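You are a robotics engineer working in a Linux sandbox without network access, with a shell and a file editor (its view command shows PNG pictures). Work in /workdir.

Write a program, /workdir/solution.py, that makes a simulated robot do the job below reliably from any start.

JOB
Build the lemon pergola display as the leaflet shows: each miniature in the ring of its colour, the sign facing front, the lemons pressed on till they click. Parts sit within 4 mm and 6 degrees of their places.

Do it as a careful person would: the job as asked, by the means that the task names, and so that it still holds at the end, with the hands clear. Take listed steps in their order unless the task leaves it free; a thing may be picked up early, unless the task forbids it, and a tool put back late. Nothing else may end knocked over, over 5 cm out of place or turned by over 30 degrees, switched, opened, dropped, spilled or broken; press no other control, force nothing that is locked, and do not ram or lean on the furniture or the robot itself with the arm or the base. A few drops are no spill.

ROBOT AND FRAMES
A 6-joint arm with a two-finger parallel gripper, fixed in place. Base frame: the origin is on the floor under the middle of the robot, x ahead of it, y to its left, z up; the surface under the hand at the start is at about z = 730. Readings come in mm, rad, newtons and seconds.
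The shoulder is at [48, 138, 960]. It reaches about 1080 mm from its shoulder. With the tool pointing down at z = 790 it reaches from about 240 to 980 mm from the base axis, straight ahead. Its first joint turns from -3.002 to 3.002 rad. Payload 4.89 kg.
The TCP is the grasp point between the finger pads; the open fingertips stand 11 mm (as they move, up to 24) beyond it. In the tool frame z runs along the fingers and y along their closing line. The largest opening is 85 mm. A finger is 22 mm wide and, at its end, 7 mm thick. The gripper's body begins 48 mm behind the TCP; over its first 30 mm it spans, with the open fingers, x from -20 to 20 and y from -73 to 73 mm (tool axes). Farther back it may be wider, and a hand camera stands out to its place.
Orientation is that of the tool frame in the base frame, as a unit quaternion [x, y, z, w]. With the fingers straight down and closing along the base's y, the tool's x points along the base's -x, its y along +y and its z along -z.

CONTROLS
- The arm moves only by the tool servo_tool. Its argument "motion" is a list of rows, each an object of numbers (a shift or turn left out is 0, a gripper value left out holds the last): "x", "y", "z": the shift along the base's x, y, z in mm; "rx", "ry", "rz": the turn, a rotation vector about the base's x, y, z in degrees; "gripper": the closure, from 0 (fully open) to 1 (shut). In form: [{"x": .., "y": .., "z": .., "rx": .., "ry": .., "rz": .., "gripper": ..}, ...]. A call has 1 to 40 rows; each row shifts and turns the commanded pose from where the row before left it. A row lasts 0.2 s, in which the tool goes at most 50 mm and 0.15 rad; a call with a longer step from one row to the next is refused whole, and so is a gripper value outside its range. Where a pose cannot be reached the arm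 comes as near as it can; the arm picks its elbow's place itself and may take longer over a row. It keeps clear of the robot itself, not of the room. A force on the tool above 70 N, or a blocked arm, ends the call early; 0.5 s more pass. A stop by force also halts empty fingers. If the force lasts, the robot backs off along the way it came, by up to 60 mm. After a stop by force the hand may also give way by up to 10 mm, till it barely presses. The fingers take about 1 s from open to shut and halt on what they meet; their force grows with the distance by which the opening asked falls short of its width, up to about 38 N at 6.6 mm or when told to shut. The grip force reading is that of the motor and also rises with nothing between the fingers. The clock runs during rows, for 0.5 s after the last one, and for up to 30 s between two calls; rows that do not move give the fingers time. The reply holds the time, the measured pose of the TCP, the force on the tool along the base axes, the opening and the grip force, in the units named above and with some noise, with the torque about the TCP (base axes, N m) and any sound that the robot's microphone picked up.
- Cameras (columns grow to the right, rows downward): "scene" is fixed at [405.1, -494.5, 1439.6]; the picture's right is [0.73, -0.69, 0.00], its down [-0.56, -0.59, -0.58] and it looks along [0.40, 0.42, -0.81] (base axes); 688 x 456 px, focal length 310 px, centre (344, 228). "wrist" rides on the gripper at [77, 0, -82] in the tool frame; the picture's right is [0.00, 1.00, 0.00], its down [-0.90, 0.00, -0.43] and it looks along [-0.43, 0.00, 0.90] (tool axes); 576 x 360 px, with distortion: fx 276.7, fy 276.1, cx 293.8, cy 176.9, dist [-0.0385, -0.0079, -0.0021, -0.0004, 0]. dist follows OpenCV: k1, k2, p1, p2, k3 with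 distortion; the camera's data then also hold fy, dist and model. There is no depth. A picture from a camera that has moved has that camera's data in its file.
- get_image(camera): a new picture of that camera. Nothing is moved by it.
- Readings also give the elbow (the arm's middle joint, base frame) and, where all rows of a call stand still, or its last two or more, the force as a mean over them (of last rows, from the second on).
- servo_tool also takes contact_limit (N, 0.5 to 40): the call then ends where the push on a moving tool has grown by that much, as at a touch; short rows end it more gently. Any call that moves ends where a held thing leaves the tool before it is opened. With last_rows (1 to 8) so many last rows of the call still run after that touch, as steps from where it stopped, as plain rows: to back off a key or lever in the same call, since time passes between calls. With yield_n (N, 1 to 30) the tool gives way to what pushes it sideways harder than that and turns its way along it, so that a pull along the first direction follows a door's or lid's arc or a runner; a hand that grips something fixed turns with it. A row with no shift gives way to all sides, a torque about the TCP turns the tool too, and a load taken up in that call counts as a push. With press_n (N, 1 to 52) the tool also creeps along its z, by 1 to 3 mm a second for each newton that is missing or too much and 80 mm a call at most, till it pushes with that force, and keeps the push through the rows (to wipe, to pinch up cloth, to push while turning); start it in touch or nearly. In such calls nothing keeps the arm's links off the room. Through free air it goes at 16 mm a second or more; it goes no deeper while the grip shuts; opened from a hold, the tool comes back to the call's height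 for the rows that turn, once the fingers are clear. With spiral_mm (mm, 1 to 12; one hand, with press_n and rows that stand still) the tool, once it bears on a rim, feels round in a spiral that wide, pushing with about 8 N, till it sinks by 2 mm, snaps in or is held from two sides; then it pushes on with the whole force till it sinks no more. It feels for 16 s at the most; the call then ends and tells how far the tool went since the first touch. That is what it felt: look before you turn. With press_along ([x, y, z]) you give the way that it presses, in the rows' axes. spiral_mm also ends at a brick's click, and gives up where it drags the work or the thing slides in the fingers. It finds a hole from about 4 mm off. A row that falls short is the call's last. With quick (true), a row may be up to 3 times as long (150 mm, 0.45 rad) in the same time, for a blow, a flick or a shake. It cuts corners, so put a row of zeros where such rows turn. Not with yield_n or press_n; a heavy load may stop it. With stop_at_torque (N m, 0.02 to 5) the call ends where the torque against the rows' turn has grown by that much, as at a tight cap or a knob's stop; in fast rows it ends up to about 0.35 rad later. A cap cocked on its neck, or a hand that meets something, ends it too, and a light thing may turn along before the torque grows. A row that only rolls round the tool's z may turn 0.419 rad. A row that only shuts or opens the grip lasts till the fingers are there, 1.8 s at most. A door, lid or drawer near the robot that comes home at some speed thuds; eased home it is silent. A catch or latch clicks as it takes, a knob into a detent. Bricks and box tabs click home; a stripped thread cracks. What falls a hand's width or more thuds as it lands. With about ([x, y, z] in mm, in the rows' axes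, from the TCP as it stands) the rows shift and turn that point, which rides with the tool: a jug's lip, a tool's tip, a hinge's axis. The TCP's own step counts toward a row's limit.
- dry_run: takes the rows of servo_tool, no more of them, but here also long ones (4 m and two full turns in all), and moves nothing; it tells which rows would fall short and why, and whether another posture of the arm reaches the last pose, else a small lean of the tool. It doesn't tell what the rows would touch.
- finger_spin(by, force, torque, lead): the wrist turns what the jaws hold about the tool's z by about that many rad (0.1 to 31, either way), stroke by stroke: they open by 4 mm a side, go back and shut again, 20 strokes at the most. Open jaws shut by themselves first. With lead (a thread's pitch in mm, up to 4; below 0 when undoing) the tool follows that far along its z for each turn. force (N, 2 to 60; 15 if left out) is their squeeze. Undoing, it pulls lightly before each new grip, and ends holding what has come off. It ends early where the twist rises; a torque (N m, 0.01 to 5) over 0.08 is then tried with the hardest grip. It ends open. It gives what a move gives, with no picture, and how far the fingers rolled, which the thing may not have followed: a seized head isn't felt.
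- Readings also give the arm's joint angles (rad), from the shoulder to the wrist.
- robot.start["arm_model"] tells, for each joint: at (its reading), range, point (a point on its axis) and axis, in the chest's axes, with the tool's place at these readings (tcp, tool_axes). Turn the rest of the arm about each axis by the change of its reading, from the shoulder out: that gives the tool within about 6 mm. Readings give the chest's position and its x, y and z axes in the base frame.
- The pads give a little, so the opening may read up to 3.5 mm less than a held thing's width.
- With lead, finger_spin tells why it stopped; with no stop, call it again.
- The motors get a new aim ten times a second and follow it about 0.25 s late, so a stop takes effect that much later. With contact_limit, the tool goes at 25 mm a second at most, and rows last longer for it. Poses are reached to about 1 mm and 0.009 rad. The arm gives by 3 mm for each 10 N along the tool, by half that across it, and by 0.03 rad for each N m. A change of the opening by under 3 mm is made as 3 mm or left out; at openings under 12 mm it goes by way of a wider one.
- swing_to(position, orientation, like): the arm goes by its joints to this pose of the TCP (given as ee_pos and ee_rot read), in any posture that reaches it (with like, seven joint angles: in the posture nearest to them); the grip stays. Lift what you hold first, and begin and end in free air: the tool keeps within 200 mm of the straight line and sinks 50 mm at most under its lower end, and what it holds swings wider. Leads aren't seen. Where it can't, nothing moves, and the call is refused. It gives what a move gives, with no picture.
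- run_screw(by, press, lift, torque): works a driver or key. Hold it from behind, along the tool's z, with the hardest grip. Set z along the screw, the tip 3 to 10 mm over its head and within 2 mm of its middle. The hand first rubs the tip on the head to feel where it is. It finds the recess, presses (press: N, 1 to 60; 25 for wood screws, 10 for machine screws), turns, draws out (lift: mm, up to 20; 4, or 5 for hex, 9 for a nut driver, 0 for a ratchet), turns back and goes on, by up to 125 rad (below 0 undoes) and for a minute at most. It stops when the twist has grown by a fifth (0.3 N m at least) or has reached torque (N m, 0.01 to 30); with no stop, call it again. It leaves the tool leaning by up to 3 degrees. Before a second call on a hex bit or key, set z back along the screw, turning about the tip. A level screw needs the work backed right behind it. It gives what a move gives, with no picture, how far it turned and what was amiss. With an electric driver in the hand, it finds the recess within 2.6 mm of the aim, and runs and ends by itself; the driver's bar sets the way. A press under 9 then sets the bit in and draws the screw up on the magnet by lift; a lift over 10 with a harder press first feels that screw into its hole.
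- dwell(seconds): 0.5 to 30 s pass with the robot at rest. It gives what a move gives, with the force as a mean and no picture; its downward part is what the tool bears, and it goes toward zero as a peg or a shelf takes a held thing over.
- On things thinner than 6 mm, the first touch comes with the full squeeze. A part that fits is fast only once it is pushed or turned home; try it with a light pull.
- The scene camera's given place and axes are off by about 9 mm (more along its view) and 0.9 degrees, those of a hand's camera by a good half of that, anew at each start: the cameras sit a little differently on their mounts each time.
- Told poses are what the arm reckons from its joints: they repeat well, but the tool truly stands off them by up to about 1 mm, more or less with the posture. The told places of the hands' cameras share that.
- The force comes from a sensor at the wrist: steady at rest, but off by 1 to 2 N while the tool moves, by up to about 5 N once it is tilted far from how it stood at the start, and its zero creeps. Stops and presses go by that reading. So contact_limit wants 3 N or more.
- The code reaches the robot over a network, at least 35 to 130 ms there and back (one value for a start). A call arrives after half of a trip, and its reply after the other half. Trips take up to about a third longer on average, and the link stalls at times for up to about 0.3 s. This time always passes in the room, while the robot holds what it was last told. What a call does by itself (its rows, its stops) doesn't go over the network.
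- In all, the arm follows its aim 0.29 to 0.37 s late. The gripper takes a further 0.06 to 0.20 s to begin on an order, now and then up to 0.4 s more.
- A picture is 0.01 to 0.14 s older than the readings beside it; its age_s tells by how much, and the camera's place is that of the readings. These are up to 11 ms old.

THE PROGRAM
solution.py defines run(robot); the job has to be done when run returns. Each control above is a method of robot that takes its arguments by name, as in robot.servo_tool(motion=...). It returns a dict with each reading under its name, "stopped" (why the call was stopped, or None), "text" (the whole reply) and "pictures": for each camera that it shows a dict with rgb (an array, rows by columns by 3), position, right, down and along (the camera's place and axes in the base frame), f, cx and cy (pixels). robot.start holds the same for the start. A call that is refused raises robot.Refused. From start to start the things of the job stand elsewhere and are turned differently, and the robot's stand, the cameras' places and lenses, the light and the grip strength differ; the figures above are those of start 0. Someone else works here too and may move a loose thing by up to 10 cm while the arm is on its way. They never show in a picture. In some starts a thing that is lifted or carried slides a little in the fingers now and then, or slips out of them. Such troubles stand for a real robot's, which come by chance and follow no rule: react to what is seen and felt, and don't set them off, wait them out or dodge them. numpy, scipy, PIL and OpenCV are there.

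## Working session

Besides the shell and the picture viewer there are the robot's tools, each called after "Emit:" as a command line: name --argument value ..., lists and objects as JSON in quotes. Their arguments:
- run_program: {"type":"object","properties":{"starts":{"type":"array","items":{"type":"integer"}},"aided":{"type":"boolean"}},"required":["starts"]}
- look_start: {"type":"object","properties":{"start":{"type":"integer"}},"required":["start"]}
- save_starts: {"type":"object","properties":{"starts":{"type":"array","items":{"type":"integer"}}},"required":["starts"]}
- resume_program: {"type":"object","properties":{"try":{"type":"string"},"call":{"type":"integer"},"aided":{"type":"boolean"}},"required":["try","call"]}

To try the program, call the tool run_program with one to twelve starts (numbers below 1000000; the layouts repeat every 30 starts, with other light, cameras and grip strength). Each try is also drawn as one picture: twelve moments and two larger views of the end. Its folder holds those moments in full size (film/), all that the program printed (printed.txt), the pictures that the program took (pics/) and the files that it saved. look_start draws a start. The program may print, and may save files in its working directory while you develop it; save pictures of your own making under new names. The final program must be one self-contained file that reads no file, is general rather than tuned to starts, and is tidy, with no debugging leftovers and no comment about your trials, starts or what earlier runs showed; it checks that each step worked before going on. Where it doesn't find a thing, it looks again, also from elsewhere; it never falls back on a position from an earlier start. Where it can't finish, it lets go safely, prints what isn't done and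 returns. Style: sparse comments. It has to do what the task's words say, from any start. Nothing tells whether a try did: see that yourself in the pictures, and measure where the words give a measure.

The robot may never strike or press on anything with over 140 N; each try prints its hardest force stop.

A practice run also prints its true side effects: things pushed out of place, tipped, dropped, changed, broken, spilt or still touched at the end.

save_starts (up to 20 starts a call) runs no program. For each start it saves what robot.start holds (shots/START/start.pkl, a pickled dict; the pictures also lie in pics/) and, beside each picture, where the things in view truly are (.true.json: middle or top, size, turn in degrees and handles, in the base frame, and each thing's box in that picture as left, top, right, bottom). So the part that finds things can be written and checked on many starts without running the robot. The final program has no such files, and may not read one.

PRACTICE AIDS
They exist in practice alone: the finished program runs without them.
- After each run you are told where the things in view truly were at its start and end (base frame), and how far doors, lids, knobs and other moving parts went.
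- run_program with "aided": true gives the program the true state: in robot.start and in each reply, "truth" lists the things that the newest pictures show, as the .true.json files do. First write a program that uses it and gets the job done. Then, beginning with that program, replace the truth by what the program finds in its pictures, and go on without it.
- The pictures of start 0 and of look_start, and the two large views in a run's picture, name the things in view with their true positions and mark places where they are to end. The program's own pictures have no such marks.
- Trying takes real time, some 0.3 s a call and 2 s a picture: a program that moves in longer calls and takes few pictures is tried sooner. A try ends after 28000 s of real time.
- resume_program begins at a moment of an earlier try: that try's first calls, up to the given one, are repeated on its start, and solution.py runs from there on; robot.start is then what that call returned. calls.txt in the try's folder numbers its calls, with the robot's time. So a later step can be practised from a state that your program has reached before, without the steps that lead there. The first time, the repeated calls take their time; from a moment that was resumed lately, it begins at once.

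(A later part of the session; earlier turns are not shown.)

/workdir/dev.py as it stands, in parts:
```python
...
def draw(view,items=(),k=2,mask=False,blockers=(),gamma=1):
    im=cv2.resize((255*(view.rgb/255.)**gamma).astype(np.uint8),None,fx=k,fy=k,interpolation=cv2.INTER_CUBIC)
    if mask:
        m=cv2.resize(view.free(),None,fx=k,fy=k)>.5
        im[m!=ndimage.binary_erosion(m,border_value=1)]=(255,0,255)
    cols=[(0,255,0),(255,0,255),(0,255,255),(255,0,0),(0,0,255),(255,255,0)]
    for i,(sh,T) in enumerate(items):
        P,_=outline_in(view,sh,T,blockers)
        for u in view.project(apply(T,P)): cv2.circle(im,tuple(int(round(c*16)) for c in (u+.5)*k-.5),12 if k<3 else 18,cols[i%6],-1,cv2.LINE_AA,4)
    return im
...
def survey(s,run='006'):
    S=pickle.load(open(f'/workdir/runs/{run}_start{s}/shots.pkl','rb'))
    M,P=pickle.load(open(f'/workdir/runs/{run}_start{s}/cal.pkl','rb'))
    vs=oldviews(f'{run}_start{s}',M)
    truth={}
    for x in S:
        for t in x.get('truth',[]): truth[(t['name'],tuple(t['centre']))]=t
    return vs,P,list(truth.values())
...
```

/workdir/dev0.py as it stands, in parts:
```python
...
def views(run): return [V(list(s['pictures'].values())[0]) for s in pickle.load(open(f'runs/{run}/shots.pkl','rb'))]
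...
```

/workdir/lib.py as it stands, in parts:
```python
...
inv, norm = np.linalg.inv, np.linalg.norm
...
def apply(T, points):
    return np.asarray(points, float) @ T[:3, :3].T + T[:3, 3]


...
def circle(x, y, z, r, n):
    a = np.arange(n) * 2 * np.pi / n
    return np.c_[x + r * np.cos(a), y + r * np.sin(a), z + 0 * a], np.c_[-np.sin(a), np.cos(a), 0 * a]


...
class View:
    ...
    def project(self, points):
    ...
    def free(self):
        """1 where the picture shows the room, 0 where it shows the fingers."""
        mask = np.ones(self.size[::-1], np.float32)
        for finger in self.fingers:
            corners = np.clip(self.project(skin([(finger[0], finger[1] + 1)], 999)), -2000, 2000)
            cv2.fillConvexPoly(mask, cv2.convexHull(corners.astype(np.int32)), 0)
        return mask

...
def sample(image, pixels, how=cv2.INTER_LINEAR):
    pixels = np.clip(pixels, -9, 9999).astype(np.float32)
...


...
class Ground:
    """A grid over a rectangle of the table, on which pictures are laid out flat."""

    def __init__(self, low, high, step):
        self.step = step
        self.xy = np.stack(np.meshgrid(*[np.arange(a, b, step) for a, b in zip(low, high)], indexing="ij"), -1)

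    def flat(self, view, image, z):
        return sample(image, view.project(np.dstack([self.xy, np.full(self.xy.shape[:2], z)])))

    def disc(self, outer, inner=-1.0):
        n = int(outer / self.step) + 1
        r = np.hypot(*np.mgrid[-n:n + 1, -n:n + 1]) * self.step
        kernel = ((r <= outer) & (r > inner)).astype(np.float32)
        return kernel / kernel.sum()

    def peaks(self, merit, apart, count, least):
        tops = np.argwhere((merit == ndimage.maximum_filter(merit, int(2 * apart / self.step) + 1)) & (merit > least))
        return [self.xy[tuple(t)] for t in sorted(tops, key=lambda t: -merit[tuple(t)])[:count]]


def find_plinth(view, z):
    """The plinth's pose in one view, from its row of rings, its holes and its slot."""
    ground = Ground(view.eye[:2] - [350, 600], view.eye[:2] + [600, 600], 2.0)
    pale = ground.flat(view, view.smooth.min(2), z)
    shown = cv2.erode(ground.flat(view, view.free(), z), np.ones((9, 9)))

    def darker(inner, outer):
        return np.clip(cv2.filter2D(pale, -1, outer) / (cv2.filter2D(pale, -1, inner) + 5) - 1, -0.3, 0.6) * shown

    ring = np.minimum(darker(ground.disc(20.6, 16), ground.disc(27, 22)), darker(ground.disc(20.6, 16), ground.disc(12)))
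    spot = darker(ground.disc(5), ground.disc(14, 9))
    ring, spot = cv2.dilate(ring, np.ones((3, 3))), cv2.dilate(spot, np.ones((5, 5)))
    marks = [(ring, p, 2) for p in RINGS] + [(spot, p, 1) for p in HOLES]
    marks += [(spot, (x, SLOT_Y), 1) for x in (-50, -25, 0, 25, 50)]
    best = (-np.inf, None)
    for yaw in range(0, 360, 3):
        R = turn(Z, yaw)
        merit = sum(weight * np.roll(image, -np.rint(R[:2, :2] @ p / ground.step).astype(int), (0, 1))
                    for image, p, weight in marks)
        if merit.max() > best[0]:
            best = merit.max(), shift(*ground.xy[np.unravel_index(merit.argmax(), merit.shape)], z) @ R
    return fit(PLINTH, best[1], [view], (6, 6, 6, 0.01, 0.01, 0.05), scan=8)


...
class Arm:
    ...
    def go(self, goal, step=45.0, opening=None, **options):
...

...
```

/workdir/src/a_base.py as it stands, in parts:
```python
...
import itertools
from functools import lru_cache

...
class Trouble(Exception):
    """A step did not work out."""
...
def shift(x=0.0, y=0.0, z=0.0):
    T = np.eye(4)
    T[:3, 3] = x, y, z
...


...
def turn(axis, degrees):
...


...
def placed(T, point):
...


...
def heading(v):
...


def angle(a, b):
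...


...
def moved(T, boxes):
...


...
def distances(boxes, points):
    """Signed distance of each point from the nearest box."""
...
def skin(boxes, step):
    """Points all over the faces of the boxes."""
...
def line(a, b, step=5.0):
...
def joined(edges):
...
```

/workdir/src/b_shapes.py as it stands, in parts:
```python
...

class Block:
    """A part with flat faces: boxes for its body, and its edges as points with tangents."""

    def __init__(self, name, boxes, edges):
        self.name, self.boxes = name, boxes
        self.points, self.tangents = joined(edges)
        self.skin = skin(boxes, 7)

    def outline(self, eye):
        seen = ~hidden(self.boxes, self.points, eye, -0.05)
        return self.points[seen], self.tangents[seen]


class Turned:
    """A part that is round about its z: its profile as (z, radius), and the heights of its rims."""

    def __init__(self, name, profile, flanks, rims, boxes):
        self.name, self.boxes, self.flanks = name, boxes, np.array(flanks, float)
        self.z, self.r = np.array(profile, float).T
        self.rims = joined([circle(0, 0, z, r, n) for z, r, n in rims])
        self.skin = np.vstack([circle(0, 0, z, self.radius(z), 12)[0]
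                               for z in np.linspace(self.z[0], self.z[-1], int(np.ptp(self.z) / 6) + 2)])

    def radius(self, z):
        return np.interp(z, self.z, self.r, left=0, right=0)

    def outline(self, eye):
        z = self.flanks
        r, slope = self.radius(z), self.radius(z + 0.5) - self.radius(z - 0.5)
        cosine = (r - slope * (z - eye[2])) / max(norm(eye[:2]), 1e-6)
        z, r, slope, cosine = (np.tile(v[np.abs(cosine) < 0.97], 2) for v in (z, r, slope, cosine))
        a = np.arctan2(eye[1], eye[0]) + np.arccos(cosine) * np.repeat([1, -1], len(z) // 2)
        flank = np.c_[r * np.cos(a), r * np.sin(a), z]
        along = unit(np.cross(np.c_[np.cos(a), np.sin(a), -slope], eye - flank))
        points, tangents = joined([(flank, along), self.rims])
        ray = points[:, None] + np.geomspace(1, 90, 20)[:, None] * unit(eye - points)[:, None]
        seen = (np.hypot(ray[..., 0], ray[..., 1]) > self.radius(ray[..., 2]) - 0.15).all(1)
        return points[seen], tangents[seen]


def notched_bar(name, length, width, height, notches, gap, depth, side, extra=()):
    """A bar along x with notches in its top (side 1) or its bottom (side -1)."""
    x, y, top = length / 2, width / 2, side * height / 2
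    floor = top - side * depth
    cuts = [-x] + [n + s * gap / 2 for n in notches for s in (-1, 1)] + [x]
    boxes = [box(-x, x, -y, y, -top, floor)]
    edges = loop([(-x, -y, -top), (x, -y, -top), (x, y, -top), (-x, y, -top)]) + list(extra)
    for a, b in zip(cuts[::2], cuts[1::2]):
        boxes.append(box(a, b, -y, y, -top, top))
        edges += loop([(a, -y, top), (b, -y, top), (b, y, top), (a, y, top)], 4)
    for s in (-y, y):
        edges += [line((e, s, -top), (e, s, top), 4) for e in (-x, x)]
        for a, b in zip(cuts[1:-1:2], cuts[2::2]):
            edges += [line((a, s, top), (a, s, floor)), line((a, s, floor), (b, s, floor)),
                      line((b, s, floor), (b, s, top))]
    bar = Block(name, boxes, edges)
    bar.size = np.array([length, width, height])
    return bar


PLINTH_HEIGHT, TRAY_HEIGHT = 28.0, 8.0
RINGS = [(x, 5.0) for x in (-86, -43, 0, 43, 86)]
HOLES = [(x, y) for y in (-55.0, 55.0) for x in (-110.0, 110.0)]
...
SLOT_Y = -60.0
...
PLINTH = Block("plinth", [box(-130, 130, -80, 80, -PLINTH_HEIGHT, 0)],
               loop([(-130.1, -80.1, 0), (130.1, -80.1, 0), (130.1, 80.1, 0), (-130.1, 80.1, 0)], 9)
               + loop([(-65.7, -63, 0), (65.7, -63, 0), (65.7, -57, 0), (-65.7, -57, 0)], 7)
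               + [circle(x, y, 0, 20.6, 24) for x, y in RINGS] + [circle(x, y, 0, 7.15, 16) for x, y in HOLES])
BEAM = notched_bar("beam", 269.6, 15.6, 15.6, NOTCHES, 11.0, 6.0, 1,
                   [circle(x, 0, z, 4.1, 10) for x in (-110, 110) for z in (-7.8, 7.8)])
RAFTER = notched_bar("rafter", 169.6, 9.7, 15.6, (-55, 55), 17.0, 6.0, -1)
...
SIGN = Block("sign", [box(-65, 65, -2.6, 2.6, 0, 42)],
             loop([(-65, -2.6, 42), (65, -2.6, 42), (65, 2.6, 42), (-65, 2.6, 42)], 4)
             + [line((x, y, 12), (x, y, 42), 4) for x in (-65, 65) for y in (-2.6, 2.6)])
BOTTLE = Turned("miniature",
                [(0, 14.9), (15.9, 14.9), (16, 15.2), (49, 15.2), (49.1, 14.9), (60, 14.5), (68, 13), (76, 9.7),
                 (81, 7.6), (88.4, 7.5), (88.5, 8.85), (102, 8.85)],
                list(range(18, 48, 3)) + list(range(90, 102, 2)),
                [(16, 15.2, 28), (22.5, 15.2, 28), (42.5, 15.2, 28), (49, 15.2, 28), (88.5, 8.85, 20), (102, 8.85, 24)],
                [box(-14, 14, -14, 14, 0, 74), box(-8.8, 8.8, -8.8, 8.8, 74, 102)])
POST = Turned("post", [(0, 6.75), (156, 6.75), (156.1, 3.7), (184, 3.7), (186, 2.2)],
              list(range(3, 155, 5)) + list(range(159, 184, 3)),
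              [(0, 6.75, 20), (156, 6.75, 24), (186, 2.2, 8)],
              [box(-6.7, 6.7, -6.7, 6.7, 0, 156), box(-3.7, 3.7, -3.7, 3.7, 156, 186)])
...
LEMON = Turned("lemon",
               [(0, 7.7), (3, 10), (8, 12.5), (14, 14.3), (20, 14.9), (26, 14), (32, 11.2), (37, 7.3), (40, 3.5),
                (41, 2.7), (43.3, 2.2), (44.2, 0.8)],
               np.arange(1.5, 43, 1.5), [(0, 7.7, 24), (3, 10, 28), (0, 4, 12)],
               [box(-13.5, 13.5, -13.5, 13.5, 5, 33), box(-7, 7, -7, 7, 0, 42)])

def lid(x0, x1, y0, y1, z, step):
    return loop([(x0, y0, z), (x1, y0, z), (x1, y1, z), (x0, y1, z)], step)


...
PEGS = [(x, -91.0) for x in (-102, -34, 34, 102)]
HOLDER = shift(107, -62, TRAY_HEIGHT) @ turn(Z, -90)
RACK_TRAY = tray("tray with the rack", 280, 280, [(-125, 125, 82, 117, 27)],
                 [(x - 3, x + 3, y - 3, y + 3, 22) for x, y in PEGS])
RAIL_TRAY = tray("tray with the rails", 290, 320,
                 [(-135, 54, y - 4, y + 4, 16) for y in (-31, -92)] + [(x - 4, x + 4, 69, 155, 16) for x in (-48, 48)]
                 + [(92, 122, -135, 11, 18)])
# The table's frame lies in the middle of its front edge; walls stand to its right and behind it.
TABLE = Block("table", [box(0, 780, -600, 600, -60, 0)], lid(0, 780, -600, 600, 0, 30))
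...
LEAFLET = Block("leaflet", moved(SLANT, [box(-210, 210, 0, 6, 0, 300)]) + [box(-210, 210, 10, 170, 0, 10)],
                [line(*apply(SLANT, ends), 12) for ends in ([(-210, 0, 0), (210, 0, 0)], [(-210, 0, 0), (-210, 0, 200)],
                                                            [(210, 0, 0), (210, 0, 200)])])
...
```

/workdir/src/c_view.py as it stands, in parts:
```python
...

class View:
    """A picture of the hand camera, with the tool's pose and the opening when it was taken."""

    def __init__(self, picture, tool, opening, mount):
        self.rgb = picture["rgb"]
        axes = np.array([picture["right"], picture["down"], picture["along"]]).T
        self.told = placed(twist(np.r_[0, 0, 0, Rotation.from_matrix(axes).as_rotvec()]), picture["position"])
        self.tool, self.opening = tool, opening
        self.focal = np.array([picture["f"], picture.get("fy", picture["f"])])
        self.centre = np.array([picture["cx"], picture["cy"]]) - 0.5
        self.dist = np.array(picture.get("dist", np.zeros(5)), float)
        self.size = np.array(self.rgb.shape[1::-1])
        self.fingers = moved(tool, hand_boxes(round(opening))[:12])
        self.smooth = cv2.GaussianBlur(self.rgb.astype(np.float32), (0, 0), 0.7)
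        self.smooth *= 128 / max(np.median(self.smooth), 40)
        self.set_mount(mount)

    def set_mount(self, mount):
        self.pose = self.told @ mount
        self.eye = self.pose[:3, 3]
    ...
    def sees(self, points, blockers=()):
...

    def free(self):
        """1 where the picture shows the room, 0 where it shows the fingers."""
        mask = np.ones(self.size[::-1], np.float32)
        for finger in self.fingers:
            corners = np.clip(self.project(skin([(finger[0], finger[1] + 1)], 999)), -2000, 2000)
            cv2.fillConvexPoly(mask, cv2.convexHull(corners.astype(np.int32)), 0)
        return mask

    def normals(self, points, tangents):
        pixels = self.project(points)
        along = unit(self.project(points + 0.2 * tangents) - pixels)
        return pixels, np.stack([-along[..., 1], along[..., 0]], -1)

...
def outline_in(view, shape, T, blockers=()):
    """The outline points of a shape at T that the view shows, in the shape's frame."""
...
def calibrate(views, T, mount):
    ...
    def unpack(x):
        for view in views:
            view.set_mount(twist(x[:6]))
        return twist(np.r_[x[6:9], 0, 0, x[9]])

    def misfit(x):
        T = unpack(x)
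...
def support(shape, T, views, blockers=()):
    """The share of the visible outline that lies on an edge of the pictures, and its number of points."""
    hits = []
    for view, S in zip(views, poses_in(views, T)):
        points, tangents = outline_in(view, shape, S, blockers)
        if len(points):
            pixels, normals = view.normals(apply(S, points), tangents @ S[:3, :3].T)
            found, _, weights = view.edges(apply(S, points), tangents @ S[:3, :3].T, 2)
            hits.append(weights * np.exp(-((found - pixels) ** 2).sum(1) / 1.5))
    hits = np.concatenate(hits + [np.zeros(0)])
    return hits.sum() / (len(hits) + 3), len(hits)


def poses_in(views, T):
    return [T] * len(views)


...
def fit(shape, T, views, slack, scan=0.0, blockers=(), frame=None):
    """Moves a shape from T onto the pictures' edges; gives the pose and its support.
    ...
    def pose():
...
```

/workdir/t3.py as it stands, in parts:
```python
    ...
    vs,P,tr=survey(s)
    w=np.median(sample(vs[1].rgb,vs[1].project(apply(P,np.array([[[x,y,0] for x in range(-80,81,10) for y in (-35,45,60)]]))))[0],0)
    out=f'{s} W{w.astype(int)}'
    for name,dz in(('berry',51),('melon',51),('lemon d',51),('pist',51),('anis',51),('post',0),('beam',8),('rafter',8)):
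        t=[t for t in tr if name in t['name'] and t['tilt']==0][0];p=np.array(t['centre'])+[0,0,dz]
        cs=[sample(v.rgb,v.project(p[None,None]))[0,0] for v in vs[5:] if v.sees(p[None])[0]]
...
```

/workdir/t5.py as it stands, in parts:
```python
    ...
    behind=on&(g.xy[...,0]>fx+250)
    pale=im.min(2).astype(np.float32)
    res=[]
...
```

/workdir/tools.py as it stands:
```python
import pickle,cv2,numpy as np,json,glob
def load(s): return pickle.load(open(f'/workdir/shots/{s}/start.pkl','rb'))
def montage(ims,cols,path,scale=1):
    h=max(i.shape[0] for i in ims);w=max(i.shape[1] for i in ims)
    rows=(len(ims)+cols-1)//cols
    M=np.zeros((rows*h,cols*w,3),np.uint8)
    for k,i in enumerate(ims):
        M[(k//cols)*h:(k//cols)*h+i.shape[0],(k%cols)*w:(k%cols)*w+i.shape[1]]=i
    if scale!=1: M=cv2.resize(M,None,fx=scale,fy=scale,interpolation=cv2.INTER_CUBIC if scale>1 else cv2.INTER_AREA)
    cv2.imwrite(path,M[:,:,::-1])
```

```bash
cd /workdir; python3 - <<'E'
s=open('t5.py').read()
s=s.replace("pale=im.min(2).astype(np.float32)","pale=im.min(2).astype(np.float32);pale=np.where(behind,np.maximum(pale-np.median(pale[behind]),0),0).astype(np.float32)")
open('t5.py','w').write(s)
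E
python3 t5.py
```

```text
0 table [449.23 -92.2 ] -0.1 0.48| [201.52 316.9 ] -95.2 0.45/0.40| [ 176.1 -317.7] -90.3 0.35/0.31| [455.06 -23.05] -86.4 [0.79, 0.57, 0.28, 0.16, 0.15, 0.12] 2.0
1 table [449.36 -92.54] 0.0 0.60| [199.26 311.9 ] -90.0 0.42/0.39| [ 164.   -335.17] -88.9 0.30/0.28| [446.78   6.13] -83.2 [0.84, 0.66, 0.17, 0.16, 0.16, 0.13] 2.0
2 table [499.24 -93.06] 0.1 0.60| [221.64 314.59] -89.7 0.49/0.43| [ 216.27 -320.92] -90.2 0.41/0.32| [458.05  33.03] -96.0 [0.85, 0.69, 0.28, 0.23, 0.14, 0.13] 1.8
3 table [ 549.89 -142.99] 0.1 0.62| [198.82 311.91] -89.8 0.46/0.43| [ 229.47 -331.72] -92.9 0.46/0.27| [454.32 -57.62] -99.4 [0.85, 0.27, 0.25, 0.22, 0.1, 0.07] 1.7
4 table [499.04 -93.26] -0.0 0.58| [222.23 307.25] -89.1 0.45/0.42| [ 198.47 -318.32] -90.0 0.42/0.30| [455.01  -3.41] -86.6 [0.87, 0.69, 0.55, 0.26, 0.2, 0.18] 1.7
5 table [449.33  57.55] 0.1 0.57| [212.44 312.76] -90.6 0.43/0.37| [ 201.28 -324.13] -92.0 0.38/0.32| [433.86  27.65] -91.1 [0.87, 0.62, 0.31, 0.27, 0.13, 0.11] 1.8
6 table [499.09 -42.5 ] 0.1 0.69| [202.34 308.06] -89.9 0.49/0.43| [ 204.34 -319.26] -91.1 0.43/0.29| [429.16 -19.86] -82.3 [0.91, 0.65, 0.28, 0.23, 0.21, 0.2] 1.7
7 table [ 598.91 -143.76] 0.1 0.56| [199.18 312.18] -90.2 0.44/0.43| [ 199.95 -336.54] -92.3 0.47/0.32| [425.19  31.78] -94.8 [0.89, 0.72, 0.57, 0.25, 0.23, 0.13] 1.6
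8 table [399.27   7.37] 0.0 0.65| [185.87 322.98] -92.5 0.51/0.46| [ 233.47 -338.42] -89.7 0.52/0.34| [469.64 -16.96] -86.7 [0.94, 0.67, 0.44, 0.3, 0.28, 0.27] 1.8
9 table [499.23 -42.21] 0.1 0.62| [211.38 309.7 ] -89.0 0.42/0.38| [ 202.55 -331.95] -92.3 0.40/0.29| [454.68 -73.59] -82.7 [0.89, 0.54, 0.21, 0.2, 0.17, 0.1] 1.8
```

```bash
cd /workdir; cat > t6.py <<'E'
from dev import *
R=pickle.load(open('tmp/fix.pkl','rb'))
D=[(survey(s)[0],R[s]) for s in range(10)]
ims=[]
def avg(k,z,w,h,res=.6):
    x,y=np.meshgrid(np.arange(-w,w,res),np.arange(h,-h,-res));out=[]
    for vs,Ts in D:
        p=apply(Ts[k],np.stack([x,y,0*x+z],-1));tot=0;W=1e-9
        for v in vs:
            u=v.project(p);d=norm(p-v.eye,axis=2)
            ww=sample(cv2.erode(v.free(),np.ones((7,7)),borderValue=0),u)*((v.eye[2]-740)*300/d**2)**6
            tot=tot+sample(v.smooth,u)*ww[...,None];W=W+ww
        out.append(tot/W[...,None])
    im=np.median(out,0);im=np.clip((im-np.percentile(im,1))/(np.percentile(im,99.5)-np.percentile(im,1))*255,0,255).astype(np.uint8)
    sh=(None,RACK_TRAY,RAIL_TRAY)[k]
    for p in sh.points[abs(sh.points[:,2]-z)<3]: cv2.circle(im,(int(round((p[0]+w)/res)),int(round((h-p[1])/res))),1,(0,0,255),-1)
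    return im
montage([avg(1,8,160,175),avg(1,27,160,175),avg(2,17,160,175)],3,'tmp/a.png')
E
python3 t6.py
```

```text
(no output)
```

View /workdir/tmp/a.png

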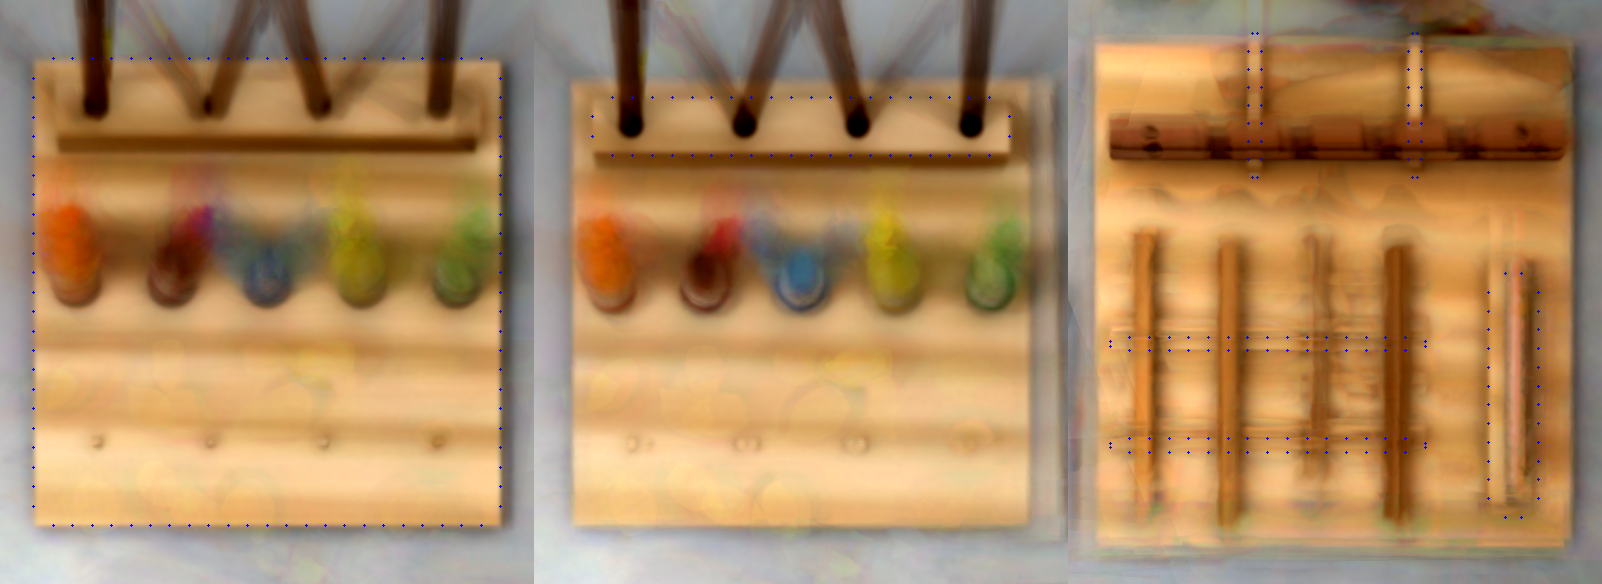

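```bash
cd /workdir; python3 - <<'E'
s=open('src/b_shapes.py').read()
s=s.replace('''290, 320,
                 [(-135, 54, y - 4, y + 4, 16) for y in (-31, -92)] + [(x - 4, x + 4, 69, 155, 16) for x in (-48, 48)]
                 + [(92, 122, -135, 11, 18)])''','''290, 300,
                 [(-135, 54, y - 4, y + 4, 16) for y in (-21, -82)] + [(x - 4, x + 4, 76, 148, 16) for x in (-48, 48)]
                 + [(92, 122, -125, 21, 18)])''').replace("(-125, 125, 82, 117, 27)","(-124, 124, 84, 116, 28)").replace("y + 3, 22)","y + 3, 17)")
open('src/b_shapes.py','w').write(s)
s=open('t6.py').read()
s=s.replace("[avg(1,8,160,175),avg(1,27,160,175),avg(2,17,160,175)]","[avg(2,8,160,165,.5),avg(2,17,160,165,.5),avg(2,50,160,165,.5)]")
open('t6.py','w').write(s)
E
python3 t5.py | cut -c1-125; python3 t6.py
```

```text
0 table [449.23 -92.2 ] -0.1 0.48| [200.23 317.01] -95.2 0.52/0.40| [ 199.98 -317.82] -90.3 0.47/0.32| [455.06 -23.05] -86.4 
1 table [449.36 -92.54] 0.0 0.60| [198.59 311.89] -90.0 0.50/0.40| [ 192.59 -334.62] -88.9 0.44/0.31| [446.78   6.13] -83.2 [
2 table [499.24 -93.06] 0.1 0.60| [220.87 314.6 ] -89.7 0.57/0.43| [ 213.12 -320.92] -90.3 0.48/0.36| [458.05  33.03] -96.0 [
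3 table [ 549.89 -142.99] 0.1 0.62| [198.25 312.03] -89.8 0.56/0.43| [ 227.36 -331.72] -92.8 0.37/0.28| [454.32 -57.62] -99.4
4 table [499.04 -93.26] -0.0 0.58| [221.82 307.22] -89.1 0.55/0.41| [ 208.16 -318.32] -90.0 0.45/0.31| [455.01  -3.41] -86.6 
5 table [449.33  57.55] 0.1 0.57| [212.05 312.77] -90.6 0.52/0.41| [ 198.22 -324.02] -92.1 0.46/0.34| [433.86  27.65] -91.1 [
6 table [499.09 -42.5 ] 0.1 0.69| [201.95 308.06] -89.9 0.59/0.42| [ 201.06 -319.29] -91.1 0.47/0.31| [429.16 -19.86] -82.3 [
7 table [ 598.91 -143.76] 0.1 0.56| [198.59 312.12] -90.1 0.57/0.42| [ 198.01 -336.54] -92.2 0.45/0.32| [425.19  31.78] -94.8
8 table [399.27   7.37] 0.0 0.65| [185.46 323.01] -92.5 0.62/0.47| [ 223.36 -338.4 ] -89.8 0.50/0.39| [469.64 -16.96] -86.7 [
9 table [499.23 -42.21] 0.1 0.62| [210.44 309.64] -89.1 0.51/0.38| [ 204.15 -332.08] -92.3 0.46/0.30| [454.68 -73.59] -82.7 [
```

View /workdir/tmp/a.png

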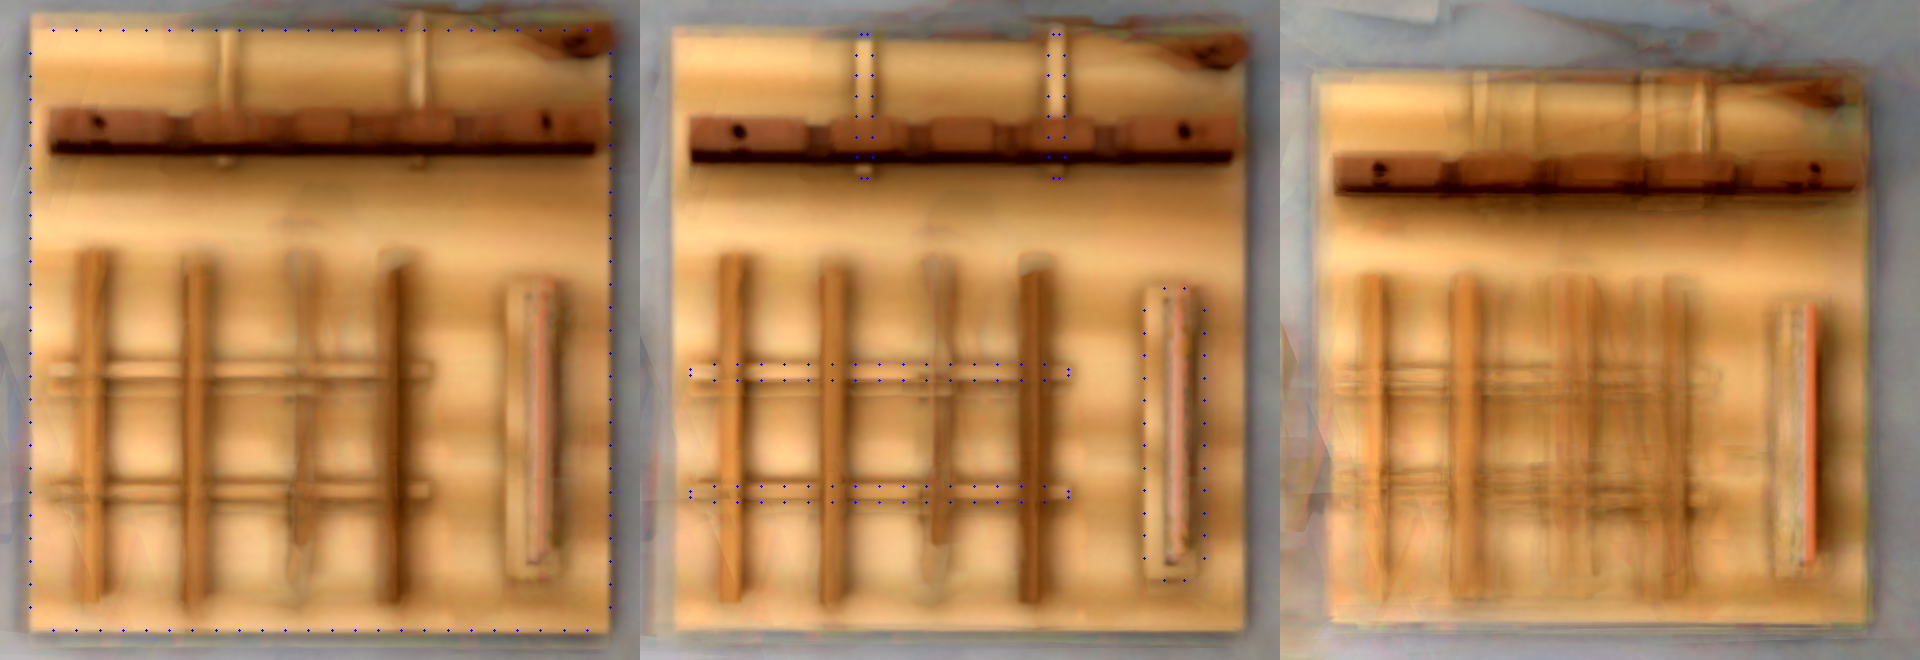

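```bash
cd /workdir; python3 - <<'E'
s=open('src/b_shapes.py').read()
s=s.replace('''290, 300,
                 [(-135, 54, y - 4, y + 4, 16) for y in (-21, -82)] + [(x - 4, x + 4, 76, 148, 16) for x in (-48, 48)]
                 + [(92, 122, -125, 21, 18)])''','''290, 310,
                 [(-135, 55, y - 4, y + 4, 16) for y in (-25.5, -86)] + [(x - 4, x + 4, 72, 150, 16) for x in (-48, 48)]
                 + [(93, 118, -129, 17, 18)])''').replace("HOLDER = shift(107, -62,","HOLDER = shift(105.5, -55.5,")
open('src/b_shapes.py','w').write(s)
s=open('src/c_view.py').read()
s=s.replace("def __init__(self, picture, tool, opening, mount):","def __init__(self, picture, tool, opening, mount, white=220.0):")
s=s.replace("        self.set_mount(mount)\n\n    def set_mount(self, mount):\n","        self.adjust(mount, white)\n\n    def adjust(self, mount, white=None):\n        if white is not None:\n            balanced = cv2.GaussianBlur((self.rgb / white).astype(np.float32), (0, 0), 0.7)\n            self.hsv, self.tints = cv2.cvtColor(balanced, cv2.COLOR_RGB2HSV), {}\n")
s=s.replace("view.set_mount(","view.adjust(")
s=s.replace('''    def normals(self''','''    def tint(self, name):
        """How well each pixel matches a named colour, from 0 to 1."""
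        if name not in self.tints:
            hue, spread, saturation, value = TINTS[name]
            h, s, v = np.moveaxis(self.hsv, 2, 0)
            margins = [(spread - np.abs((h - hue + 180) % 360 - 180)) / 5, (s - saturation) / 0.1,
                       (v - value[0]) / 0.06, (value[1] - v) / 0.1]
            self.tints[name] = np.clip(np.min(margins, 0) + 0.5, 0, 1)
        return self.tints[name]

    def normals(self''')
s=s.replace('''class View:''','''# hue, its spread, least saturation, range of brightness (the plinth's top is 1)
TINTS = {"yellow": (53, 13, 0.48, (0.3, 9)), "orange": (23, 10, 0.54, (0.55, 9)), "green": (115, 40, 0.3, (0.1, 9)),
         "blue": (220, 25, 0.45, (0.3, 9)), "red": (355, 13, 0.5, (0.35, 9)), "dark": (20, 18, 0.3, (0.02, 0.42)),
         "brown": (17, 12, 0.33, (0.05, 0.72)), "oak": (28, 11, 0.36, (0.1, 1.1)), "clay": (14, 12, 0.28, (0.2, 9))}
COLOURS = ("yellow", "orange", "green", "blue", "red")


class View:''')
s=s.replace('''    for view, S in zip(views, poses_in(views, T)):
        points, tangents = outline_in(view, shape, S, blockers)
        if len(points):
            pixels, normals = view.normals(apply(S, points), tangents @ S[:3, :3].T)
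            found, _, weights = view.edges(apply(S, points), tangents @ S[:3, :3].T, 2)
            hits.append(weights * np.exp(-((found - pixels) ** 2).sum(1) / 1.5))''','''    for view in views:
        points, tangents = outline_in(view, shape, T, blockers)
        if len(points):
            found, _, weights = view.edges(apply(T, points), tangents @ T[:3, :3].T, 2)
            hits.append(weights * np.exp(-((found - view.project(apply(T, points))) ** 2).sum(1) / 1.5))''')
s=s.replace('''def poses_in(views, T):
    return [T] * len(views)
''','''def tinted(views, points, name, blockers=()):
    """The share of the points that show a colour."""
    values = [sample(view.tint(name), view.project(points)[None])[0][view.sees(points, blockers)] for view in views]
    values = np.concatenate(values + [np.zeros(0)])
    return values.mean() if len(values) else 0.0
''')
open('src/c_view.py','w').write(s)
E
cat > src/d_find.py <<'E'
# ---------------------------------------------------------------- finding things

class Thing:
    """A shape at a pose; miniatures also have a colour."""

    def __init__(self, shape, pose, colour=None):
        self.shape, self.pose, self.colour = shape, pose, colour

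    @property
    def boxes(self):
        return moved(self.pose, self.shape.boxes)

    @property
    def middle(self):
        return apply(self.pose, self.shape.middle)

    def __str__(self):
        return f"{self.colour} {self.shape.name}" if self.colour else self.shape.name


def boxes_of(things):
    return [b for thing in things for b in thing.boxes]


class Ground:
    """A grid over a rectangle of the table, on which pictures are laid out flat."""

    def __init__(self, low, high, step):
        self.step, self.pixels = step, {}
        self.xy = np.stack(np.meshgrid(*[np.arange(a, b, step) for a, b in zip(low, high)], indexing="ij"), -1)

    def flat(self, view, image, z):
        if (view, z) not in self.pixels:
            self.pixels[view, z] = view.project(np.dstack([self.xy, np.full(self.xy.shape[:2], z)])).astype(np.float32)
        return sample(image, self.pixels[view, z])

    def blend(self, views, image_of, z, sharpness=4, least=1e-6):
        """The mean of the views' images on the plane at z; near and steep views count most."""
        total, weight = 0, least
        for view in views:
            height = view.eye[2] - z
            w = (300 * height / (((self.xy - view.eye[:2]) ** 2).sum(2) + height ** 2)) ** sharpness
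            w = (w * self.flat(view, view.free, z)).astype(np.float32)[..., None]
            total, weight = total + w * np.atleast_3d(self.flat(view, image_of(view), z)), weight + w
        return np.squeeze(total / weight)

    def votes(self, views, tint, z):
        return self.blend(views, lambda view: view.tint(tint), z, 1, 0.3)

    def disc(self, outer, inner=-1.0):
        n = int(outer / self.step) + 1
        r = np.hypot(*np.mgrid[-n:n + 1, -n:n + 1]) * self.step
        kernel = ((r <= outer) & (r > inner)).astype(np.float32)
        return kernel / kernel.sum()

    def peaks(self, merit, apart, count, least):
        tops = np.argwhere((merit == ndimage.maximum_filter(merit, int(2 * apart / self.step) + 1)) & (merit > least))
        return sorted(map(tuple, tops), key=lambda top: -merit[top])[:count]

    def spots(self, image, radius, count, least, z):
        """The middles of round bright spots."""
        merit = cv2.filter2D(image, -1, self.disc(radius) - 0.5 * self.disc(2.8 * radius, 2 * radius))
        return [np.r_[self.xy[top], z] for top in self.peaks(merit, 1.2 * radius, count, least)]

    def patches(self, image, inner, outer, yaws, count, apart, z):
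        """The poses at which the rectangle inner is brighter than the rest of the rectangle outer."""
        n = int(np.hypot(*np.abs(outer).reshape(2, 2).max(1)) / self.step) + 2
        grid = np.moveaxis(np.mgrid[-n:n + 1, -n:n + 1], 0, -1) * self.step
        best, best_yaw = np.zeros(image.shape), np.zeros(image.shape)
        for yaw in yaws:
            x, y = np.moveaxis(grid @ turn(Z, yaw)[:2, :2], -1, 0)
            a, b = (np.clip(np.min([x - r[0], r[1] - x, y - r[2], r[3] - y], 0) / self.step + 0.5, 0, 1)
                    for r in (inner, outer))
            merit = cv2.filter2D(image.astype(np.float32), -1, a / a.sum() - (b - a) / (b - a).sum())
            best_yaw[merit > best] = yaw
            best = np.maximum(best, merit)
        return [shift(*self.xy[top], z) @ turn(Z, best_yaw[top]) for top in self.peaks(best, apart, count, 1e-3)]


def nearest_views(views, shape, T, count=4, blockers=()):
    points = apply(T, shape.skin[::len(shape.skin) // 30 + 1])
    merits = [view.sees(points, blockers).mean() / norm(view.eye - points.mean(0)) for view in views]
    return [views[k] for k in np.argsort(merits)[::-1][:count] if merits[k] > 0]


def find_plinth(view, z):
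    """The plinth's pose in one view, from its row of rings, its holes and its slot."""
    ground = Ground(view.eye[:2] - [350, 600], view.eye[:2] + [600, 600], 2.0)
    pale = ground.flat(view, view.smooth.min(2), z)
    shown = cv2.erode(ground.flat(view, view.free, z), np.ones((5, 5)))

    def darker(inner, outer):
        return np.clip(cv2.filter2D(pale, -1, outer) / (cv2.filter2D(pale, -1, inner) + 5) - 1, -0.3, 0.6) * shown

    ring = np.minimum(darker(ground.disc(20.6, 16), ground.disc(27, 22)), darker(ground.disc(20.6, 16), ground.disc(12)))
    spot = darker(ground.disc(5), ground.disc(14, 9))
    ring, spot = cv2.dilate(ring, np.ones((3, 3))), cv2.dilate(spot, np.ones((5, 5)))
    marks = [(ring, p, 2) for p in RINGS] + [(spot, p, 1) for p in HOLES]
    marks += [(spot, (x, SLOT_Y), 1) for x in (-50, -25, 0, 25, 50)]
    best = (-np.inf, None)
    for yaw in range(0, 360, 3):
        R = turn(Z, yaw)
        merit = sum(weight * np.roll(image, -np.rint(R[:2, :2] @ p / ground.step).astype(int), (0, 1))
                    for image, p, weight in marks)
        if merit.max() > best[0]:
            best = merit.max(), shift(*ground.xy[np.unravel_index(merit.argmax(), merit.shape)], z) @ R
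    return fit(PLINTH, best[1], [view], (6, 6, 6, 0.01, 0.01, 0.05), scan=8)


def find_fixtures(views, near, z):
    """The table, the leaflet and the two trays, for the bench around the point near."""
    ground = Ground(near[:2] - [400, 800], near[:2] + [520, 800], 4.0)
    image = ground.blend(views, lambda view: np.log(view.smooth + 8), z)
    across, along = (norm(np.gradient(image, axis=k), axis=2) for k in (0, 1))
    x = ground.xy[:, 0, 0]
    front = x[(np.quantile(across[:, 70:-70], 0.3, axis=1) * (x < near[0])).argmax()]
    sides = np.quantile(along[(x > front + 10) & (x < front + 400)], 0.3, axis=0)
    middle = ground.xy[0, (sides[:-300] + sides[300:]).argmax() + 150, 1]
    table = fit(TABLE, shift(front, middle, z), views, (6, 6, 0.1, 0, 0, 0.01), scan=8)[0]
    top = (ground.xy[..., 0] > front) & (np.abs(ground.xy[..., 1] - middle) < 595)
    back = top & (ground.xy[..., 0] > front + 300)

    def best(shape, seeds):
        fits = [fit(shape, T, nearest_views(views, shape, T), (14, 14, 0.1, 0, 0, 0.05), scan=18) for T in seeds]
        T, merit = max(fits, key=lambda f: f[1], default=(None, 0))
        if merit < 0.3:
            raise Trouble(f"the {shape.name} is not to be seen")
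        return Thing(shape, T)

    pale, warm = image.min(2), image[..., 0] - image[..., 2]
    edges = ground.patches(back * np.maximum(pale - np.median(pale[back]), 0), (-208, 208, 8, 24), (-232, 232, -16, 24),
                           range(-130, -49, 2), 6, 20, z)
    boards = ground.patches(top * np.clip(warm - np.median(warm[top]), 0, 0.25), (-142, 142, -148, 148),
                            (-165, 165, -170, 170), range(0, 180, 5), 3, 120, z)
    boards = [T @ turn(Z, a) for T in boards for a in range(0, 360, 90)]
    return Thing(TABLE, table), best(LEAFLET, edges), best(RACK_TRAY, boards), best(RAIL_TRAY, boards)


def lying(shape, point, yaw, droop=0.0):
    """A round part on its side, with its middle at the point and its z towards yaw."""
    return shift(*point) @ turn(Z, yaw) @ turn(Y, 90 + droop) @ shift(*-shape.middle)


def merit_of(thing, views, blockers):
    """How well the views bear out a thing: its outline's support, weighed by its colours."""
    colours = [tinted(views, apply(thing.pose, points), tint or thing.colour, blockers)
               for tint, points in thing.shape.marks]
    bonus = 0.1 * sum(colours[1:])
    return (support(thing.shape, thing.pose, views, blockers)[0] + bonus) * min(1.0, 0.3 + colours[0])


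def refit(thing, views, blockers=(), scan=0.0, doubt=1.0):
    """The thing moved onto the views' edges; doubt scales how far it may go."""
    shape = thing.shape
    slack = np.r_[6.0, 6.0, 6.0, shape.wobble] * doubt
    T = fit(shape, thing.pose, views, slack, scan, blockers, placed(thing.pose, thing.middle))[0]
    return Thing(shape, T, thing.colour)


def turned_over(thing):
    """The other ways in which a thing could lie in the same room."""
    about = thing.pose @ shift(*thing.shape.middle)
    return [Thing(thing.shape, about @ R @ shift(*-thing.shape.middle), thing.colour) for R in thing.shape.flips]


def identify(guesses, views, blockers, scan):
    """The best of several guesses at one thing, fitted, and its merit."""
    def ranked(things):
        return sorted(((merit_of(thing, views, blockers), thing) for thing in things), key=lambda r: -r[0])

    fits = ranked([refit(guess, views, blockers, scan) for guess in guesses])
    flips = [refit(other, views, blockers, min(scan, 3.0)) for other in turned_over(fits[0][1])]
    return ranked([fits[0][1]] + flips)[0][::-1]


def guesses_for(shape, colour, ground, views, fixtures):
    """Where parts of a kind may be: for each spot, the ways in which one could rest there."""
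    table, _, _, rails = fixtures
    z = table.pose[2, 3] + TRAY_HEIGHT / 2

    def bars(length, width, count):
        dark = -ground.blend(views, lambda view: np.log(view.smooth[..., 2] + 8), z + 20)
        ridges = cv2.morphologyEx(dark, cv2.MORPH_TOPHAT, (ground.disc(22) > 0).astype(np.uint8))
        ridges = np.minimum(ridges, 0.8) * cv2.dilate(ground.votes(views, shape.marks[0][0], z + 20), np.ones((3, 3)))
        x, y = length / 2, width / 2
        return ground.patches(np.sqrt(ridges), (-x, x, -y, y), (-x - 30, x + 30, -y - 4, y + 4), range(0, 180, 2),
                              count, 8, z + 12)

    if shape is BOTTLE:
        for p in ground.spots(ground.votes(views, colour, z + 102), 7, 2, 0.3, z):
            yield [shift(*p)]
        for p in ground.spots(ground.votes(views, colour, z + 15), 7, 3, 0.4, z + 15):
            yield [lying(shape, p - 44 * turn(Z, yaw)[:3, 0], yaw) for yaw in range(0, 360, 15)]
    elif shape is POST:
        column = np.min([ground.votes(views, "dark", z + h) for h in (50, 95, 140)], 0)
        for p in ground.spots(column, 5, 7, 0.25, z):
            yield [shift(*p)]
        for T in bars(156, 14, 6):
            yield [lying(shape, T[:3, 3] + 15 * s * T[:3, 0] - 5 * Z, heading(s * T[:, 0])) for s in (-1, 1)]
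    elif shape is LEMON:
        for p in ground.spots(ground.votes(views, "yellow", z + 17), 12, 9, 0.3, z + 15):
            yield [shift(*p - 11 * Z)] + [lying(shape, p, yaw, 5) for yaw in range(0, 180, 20)]
    elif shape is SIGN:
        yield [rails.pose @ HOLDER]
        for T in ground.patches(ground.votes(views, "clay", z + 42), (-65, 65, -3, 3), (-85, 85, -9, 9),
                                range(0, 180, 3), 3, 10, z):
            yield [T]
    else:
        for T in bars(shape.size[0], 17, 6 if shape is BEAM else 16):
            yield [T @ turn(X, roll) for roll in ((0, 30, -30) if shape is BEAM else (0, 90))]


def find_parts(wanted, views, fixtures, others):
    """Looks for the wanted parts, given as (shape, colour); gives those that it finds."""
    table = fixtures[0].pose[:3, 3]
    ground = Ground(table[:2] - [30, 600], table[:2] + [640, 600], 2.0)
    found = []
    for shape, colour in dict.fromkeys(wanted):
        known = boxes_of(others + found)
        solid, candidates, count = known + boxes_of(fixtures[:2]), [], wanted.count((shape, colour))
        for poses in guesses_for(shape, colour, ground, views, fixtures):
            middle = apply(poses[0], shape.middle)
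            if distances(solid, middle[None])[0] > 2:
                near = nearest_views(views, shape, poses[0], 4, known)
                candidates.append(identify([Thing(shape, T, colour) for T in poses], near, known, 9.0))
            if sum(merit > shape.likely + 0.15 for _, merit in candidates) > count:
                break
        for thing, merit in sorted(candidates, key=lambda c: -c[1]):
            core = apply(thing.pose, shape.middle + 0.5 * (shape.skin - shape.middle))
            thing.merit = merit
            if count and merit > shape.likely and (distances(solid, core) < 0).mean() < 0.1:
                found.append(thing)
                solid, count = solid + thing.boxes, count - 1
            elif DEBUG: print('   rej', thing, thing.middle.round(), round(merit, 2), count)
    return found
DEBUG=False

E
python3 - <<'E'
s=open('/workdir/src/c_view.py').read()
a=s.index("    def free(self):");b=s.index("    def tint(self")
s=s[:a]+'''    @cached_property
    def free(self):
        """1 where the picture shows the room, 0 where it shows the fingers."""
        mask = np.ones(self.size[::-1], np.float32)
        for finger in self.fingers:
            corners = np.clip(self.project(skin([(finger[0], finger[1] + 1)], 999)), -2000, 2000)
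            cv2.fillConvexPoly(mask, cv2.convexHull(corners.astype(np.int32)), 0)
        return cv2.erode(mask, np.ones((5, 5)), borderValue=0)

'''+s[b:]
open('/workdir/src/c_view.py','w').write(s)
s=open('/workdir/src/a_base.py').read().replace("import lru_cache","import cached_property, lru_cache");open('/workdir/src/a_base.py','w').write(s)
s=open('/workdir/src/b_shapes.py').read()
s=s.replace('''class Block:
    """A part with flat faces: boxes for its body, and its edges as points with tangents."""

    def __init__(self, name, boxes, edges):
        self.name, self.boxes = name, boxes
        self.points, self.tangents = joined(edges)
        self.skin = skin(boxes, 7)
''','''class Shape:
    """What all shapes have; the parts of the kit get the rest from describe."""

    def __init__(self, name, boxes, points):
        self.name, self.boxes, self.skin = name, boxes, points
        self.size, self.middle = np.ptp(points, axis=0), (points.min(0) + points.max(0)) / 2

    def describe(self, marks, likely, wobble, flips=()):
        """marks: colours and points that show them; likely: the least merit of a true find;
        wobble: the doubt in a rough guess at its turn; flips: turns that leave it looking much the same."""
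        self.marks = [(tint, line(a, b)[0]) for tint, a, b in marks]
        self.likely, self.wobble, self.flips = likely, wobble, flips


class Block(Shape):
    """A shape with flat faces: boxes for its body, and its edges as points with tangents."""

    def __init__(self, name, boxes, edges):
        super().__init__(name, boxes, skin(boxes, max(7, boxes[0][1].max() / 20)))
        self.points, self.tangents = joined(edges)
''')
s=s.replace('''class Turned:
    """A part that''','''class Turned(Shape):
    """A part that''')
s=s.replace('''        self.name, self.boxes, self.flanks = name, boxes, np.array(flanks, float)
''','''        self.flanks = np.array(flanks, float)
''').replace('''        self.skin = np.vstack([circle(0, 0, z, self.radius(z), 12)[0]
                               for z in np.linspace(self.z[0], self.z[-1], int(np.ptp(self.z) / 6) + 2)])
''','''        levels = np.linspace(0, self.z[-1], int(self.z[-1] / 6) + 2)
        super().__init__(name, boxes, np.vstack([circle(0, 0, z, self.radius(z), 12)[0] for z in levels]))
''')
s=s.replace('''    bar = Block(name, boxes, edges)
    bar.size = np.array([length, width, height])
    return bar
''','''    return Block(name, boxes, edges)
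''')
s=s.replace('''

def lid(''','''
BOTTLE.describe([(None, (0, 0, 92), (0, 0, 101))], 0.35, (0.05, 0.05, 0))
POST.describe([("dark", (0, 0, 30), (0, 0, 150))], 0.35, (0.04, 0.04, 0))
LEMON.describe([("yellow", (0, 0, 10), (0, 0, 32)), ("green", (-3, 0, 1), (3, 0, 1))], 0.35, (0.15, 0.15, 0),
               [turn(Y, 180)])
SIGN.describe([("clay", (-60, 0, 42), (60, 0, 42))], 0.25, (0.05, 0.02, 0.03))
BEAM.describe([("brown", (-130, 0, 0), (130, 0, 0))], 0.3, (0.15, 0.05, 0.04), [turn(X, a) for a in (90, 180, 270)])
RAFTER.describe([("oak", (-80, 0, 0), (80, 0, 0))], 0.3, (0.1, 0.07, 0.05), [turn(X, 180)])


def lid(''',1)
open('/workdir/src/b_shapes.py','w').write(s)
s=open('/workdir/dev.py').read()
s=s.replace("    truth={}\n","    w=np.median(sample(vs[1].rgb,vs[1].project(apply(P,np.array([[[x,y,0] for x in range(-80,81,10) for y in (-35,45,60)]]))))[0],0)\n    for v in vs: v.adjust(M,w)\n    truth={}\n").replace("view.free()","view.free")
open('/workdir/dev.py','w').write(s)
E
cat > t7.py <<'E'
from dev import *
import sys,lib
lib.DEBUG=len(sys.argv)>2
WANT=[(BOTTLE,c) for c in COLOURS]+[(POST,None)]*4+[(SIGN,None)]+[(BEAM,None)]*2+[(LEMON,None)]*4+[(RAFTER,None)]*4
for s in eval(sys.argv[1]):
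    t0=time.time();vs,P,tr=survey(s)
    fx=find_fixtures(vs,P[:3,3],730.)
    F=find_parts(WANT,vs,fx,[Thing(PLINTH,P)])
    out=f'{s} n={len(F)} {time.time()-t0:.0f}s ';last=None
    for f in F:
        t=min(tr,key=lambda t:norm(t['centre']-f.middle));d=norm(t['centre']-f.middle)
        if f.shape is not last: out+=' |'+f.shape.name[:3];last=f.shape
        out+=f' {f.merit:.2f}'
        if f.shape in(LEMON,SIGN): out+=f'(z{f.middle[2]:.0f},{angle(f.pose[:3,2],Z):.0f})'
        else: 
            if d>2 or abs(angle(f.pose[:3,2],Z)-t['tilt'])>3: out+=f"(d{d:.0f},{angle(f.pose[:3,2],Z):.0f}/{t['tilt']})"
    print(out,flush=True)
    pickle.dump([(f.shape.name,f.pose,f.colour) for f in list(fx)+F],open(f'tmp/F{s}.pkl','wb'))
E
python3 t7.py "range(10)"
```

```text
Traceback (most recent call last):
  File "/workdir/t7.py", line 8, in <module>
    F=find_parts(WANT,vs,fx,[Thing(PLINTH,P)])
  File "/workdir/lib.py", line 769, in find_parts
    for poses in guesses_for(shape, colour, ground, views, fixtures):
                 ~~~~~~~~~~~^^^^^^^^^^^^^^^^^^^^^^^^^^^^^^^^^^^^^^^^
  File "/workdir/lib.py", line 738, in guesses_for
    for p in ground.spots(ground.votes(views, colour, z + 102), 7, 2, 0.3, z):
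             ~~~~~~~~~~~~^^^^^^^^^^^^^^^^^^^^^^^^^^^^^^^^^^^^^^^^^^^^^^^^^^^^
  File "/workdir/lib.py", line 610, in spots
    merit = cv2.filter2D(image, -1, self.disc(radius) - 0.5 * self.disc(2.8 * radius, 2 * radius))
                                    ~~~~~~~~~~~~~~~~~~^~~~~~~~~~~~~~~~~~~~~~~~~~~~~~~~~~~~~~~~~~~
ValueError: operands could not be broadcast together with shapes (9,9) (21,21) 
```

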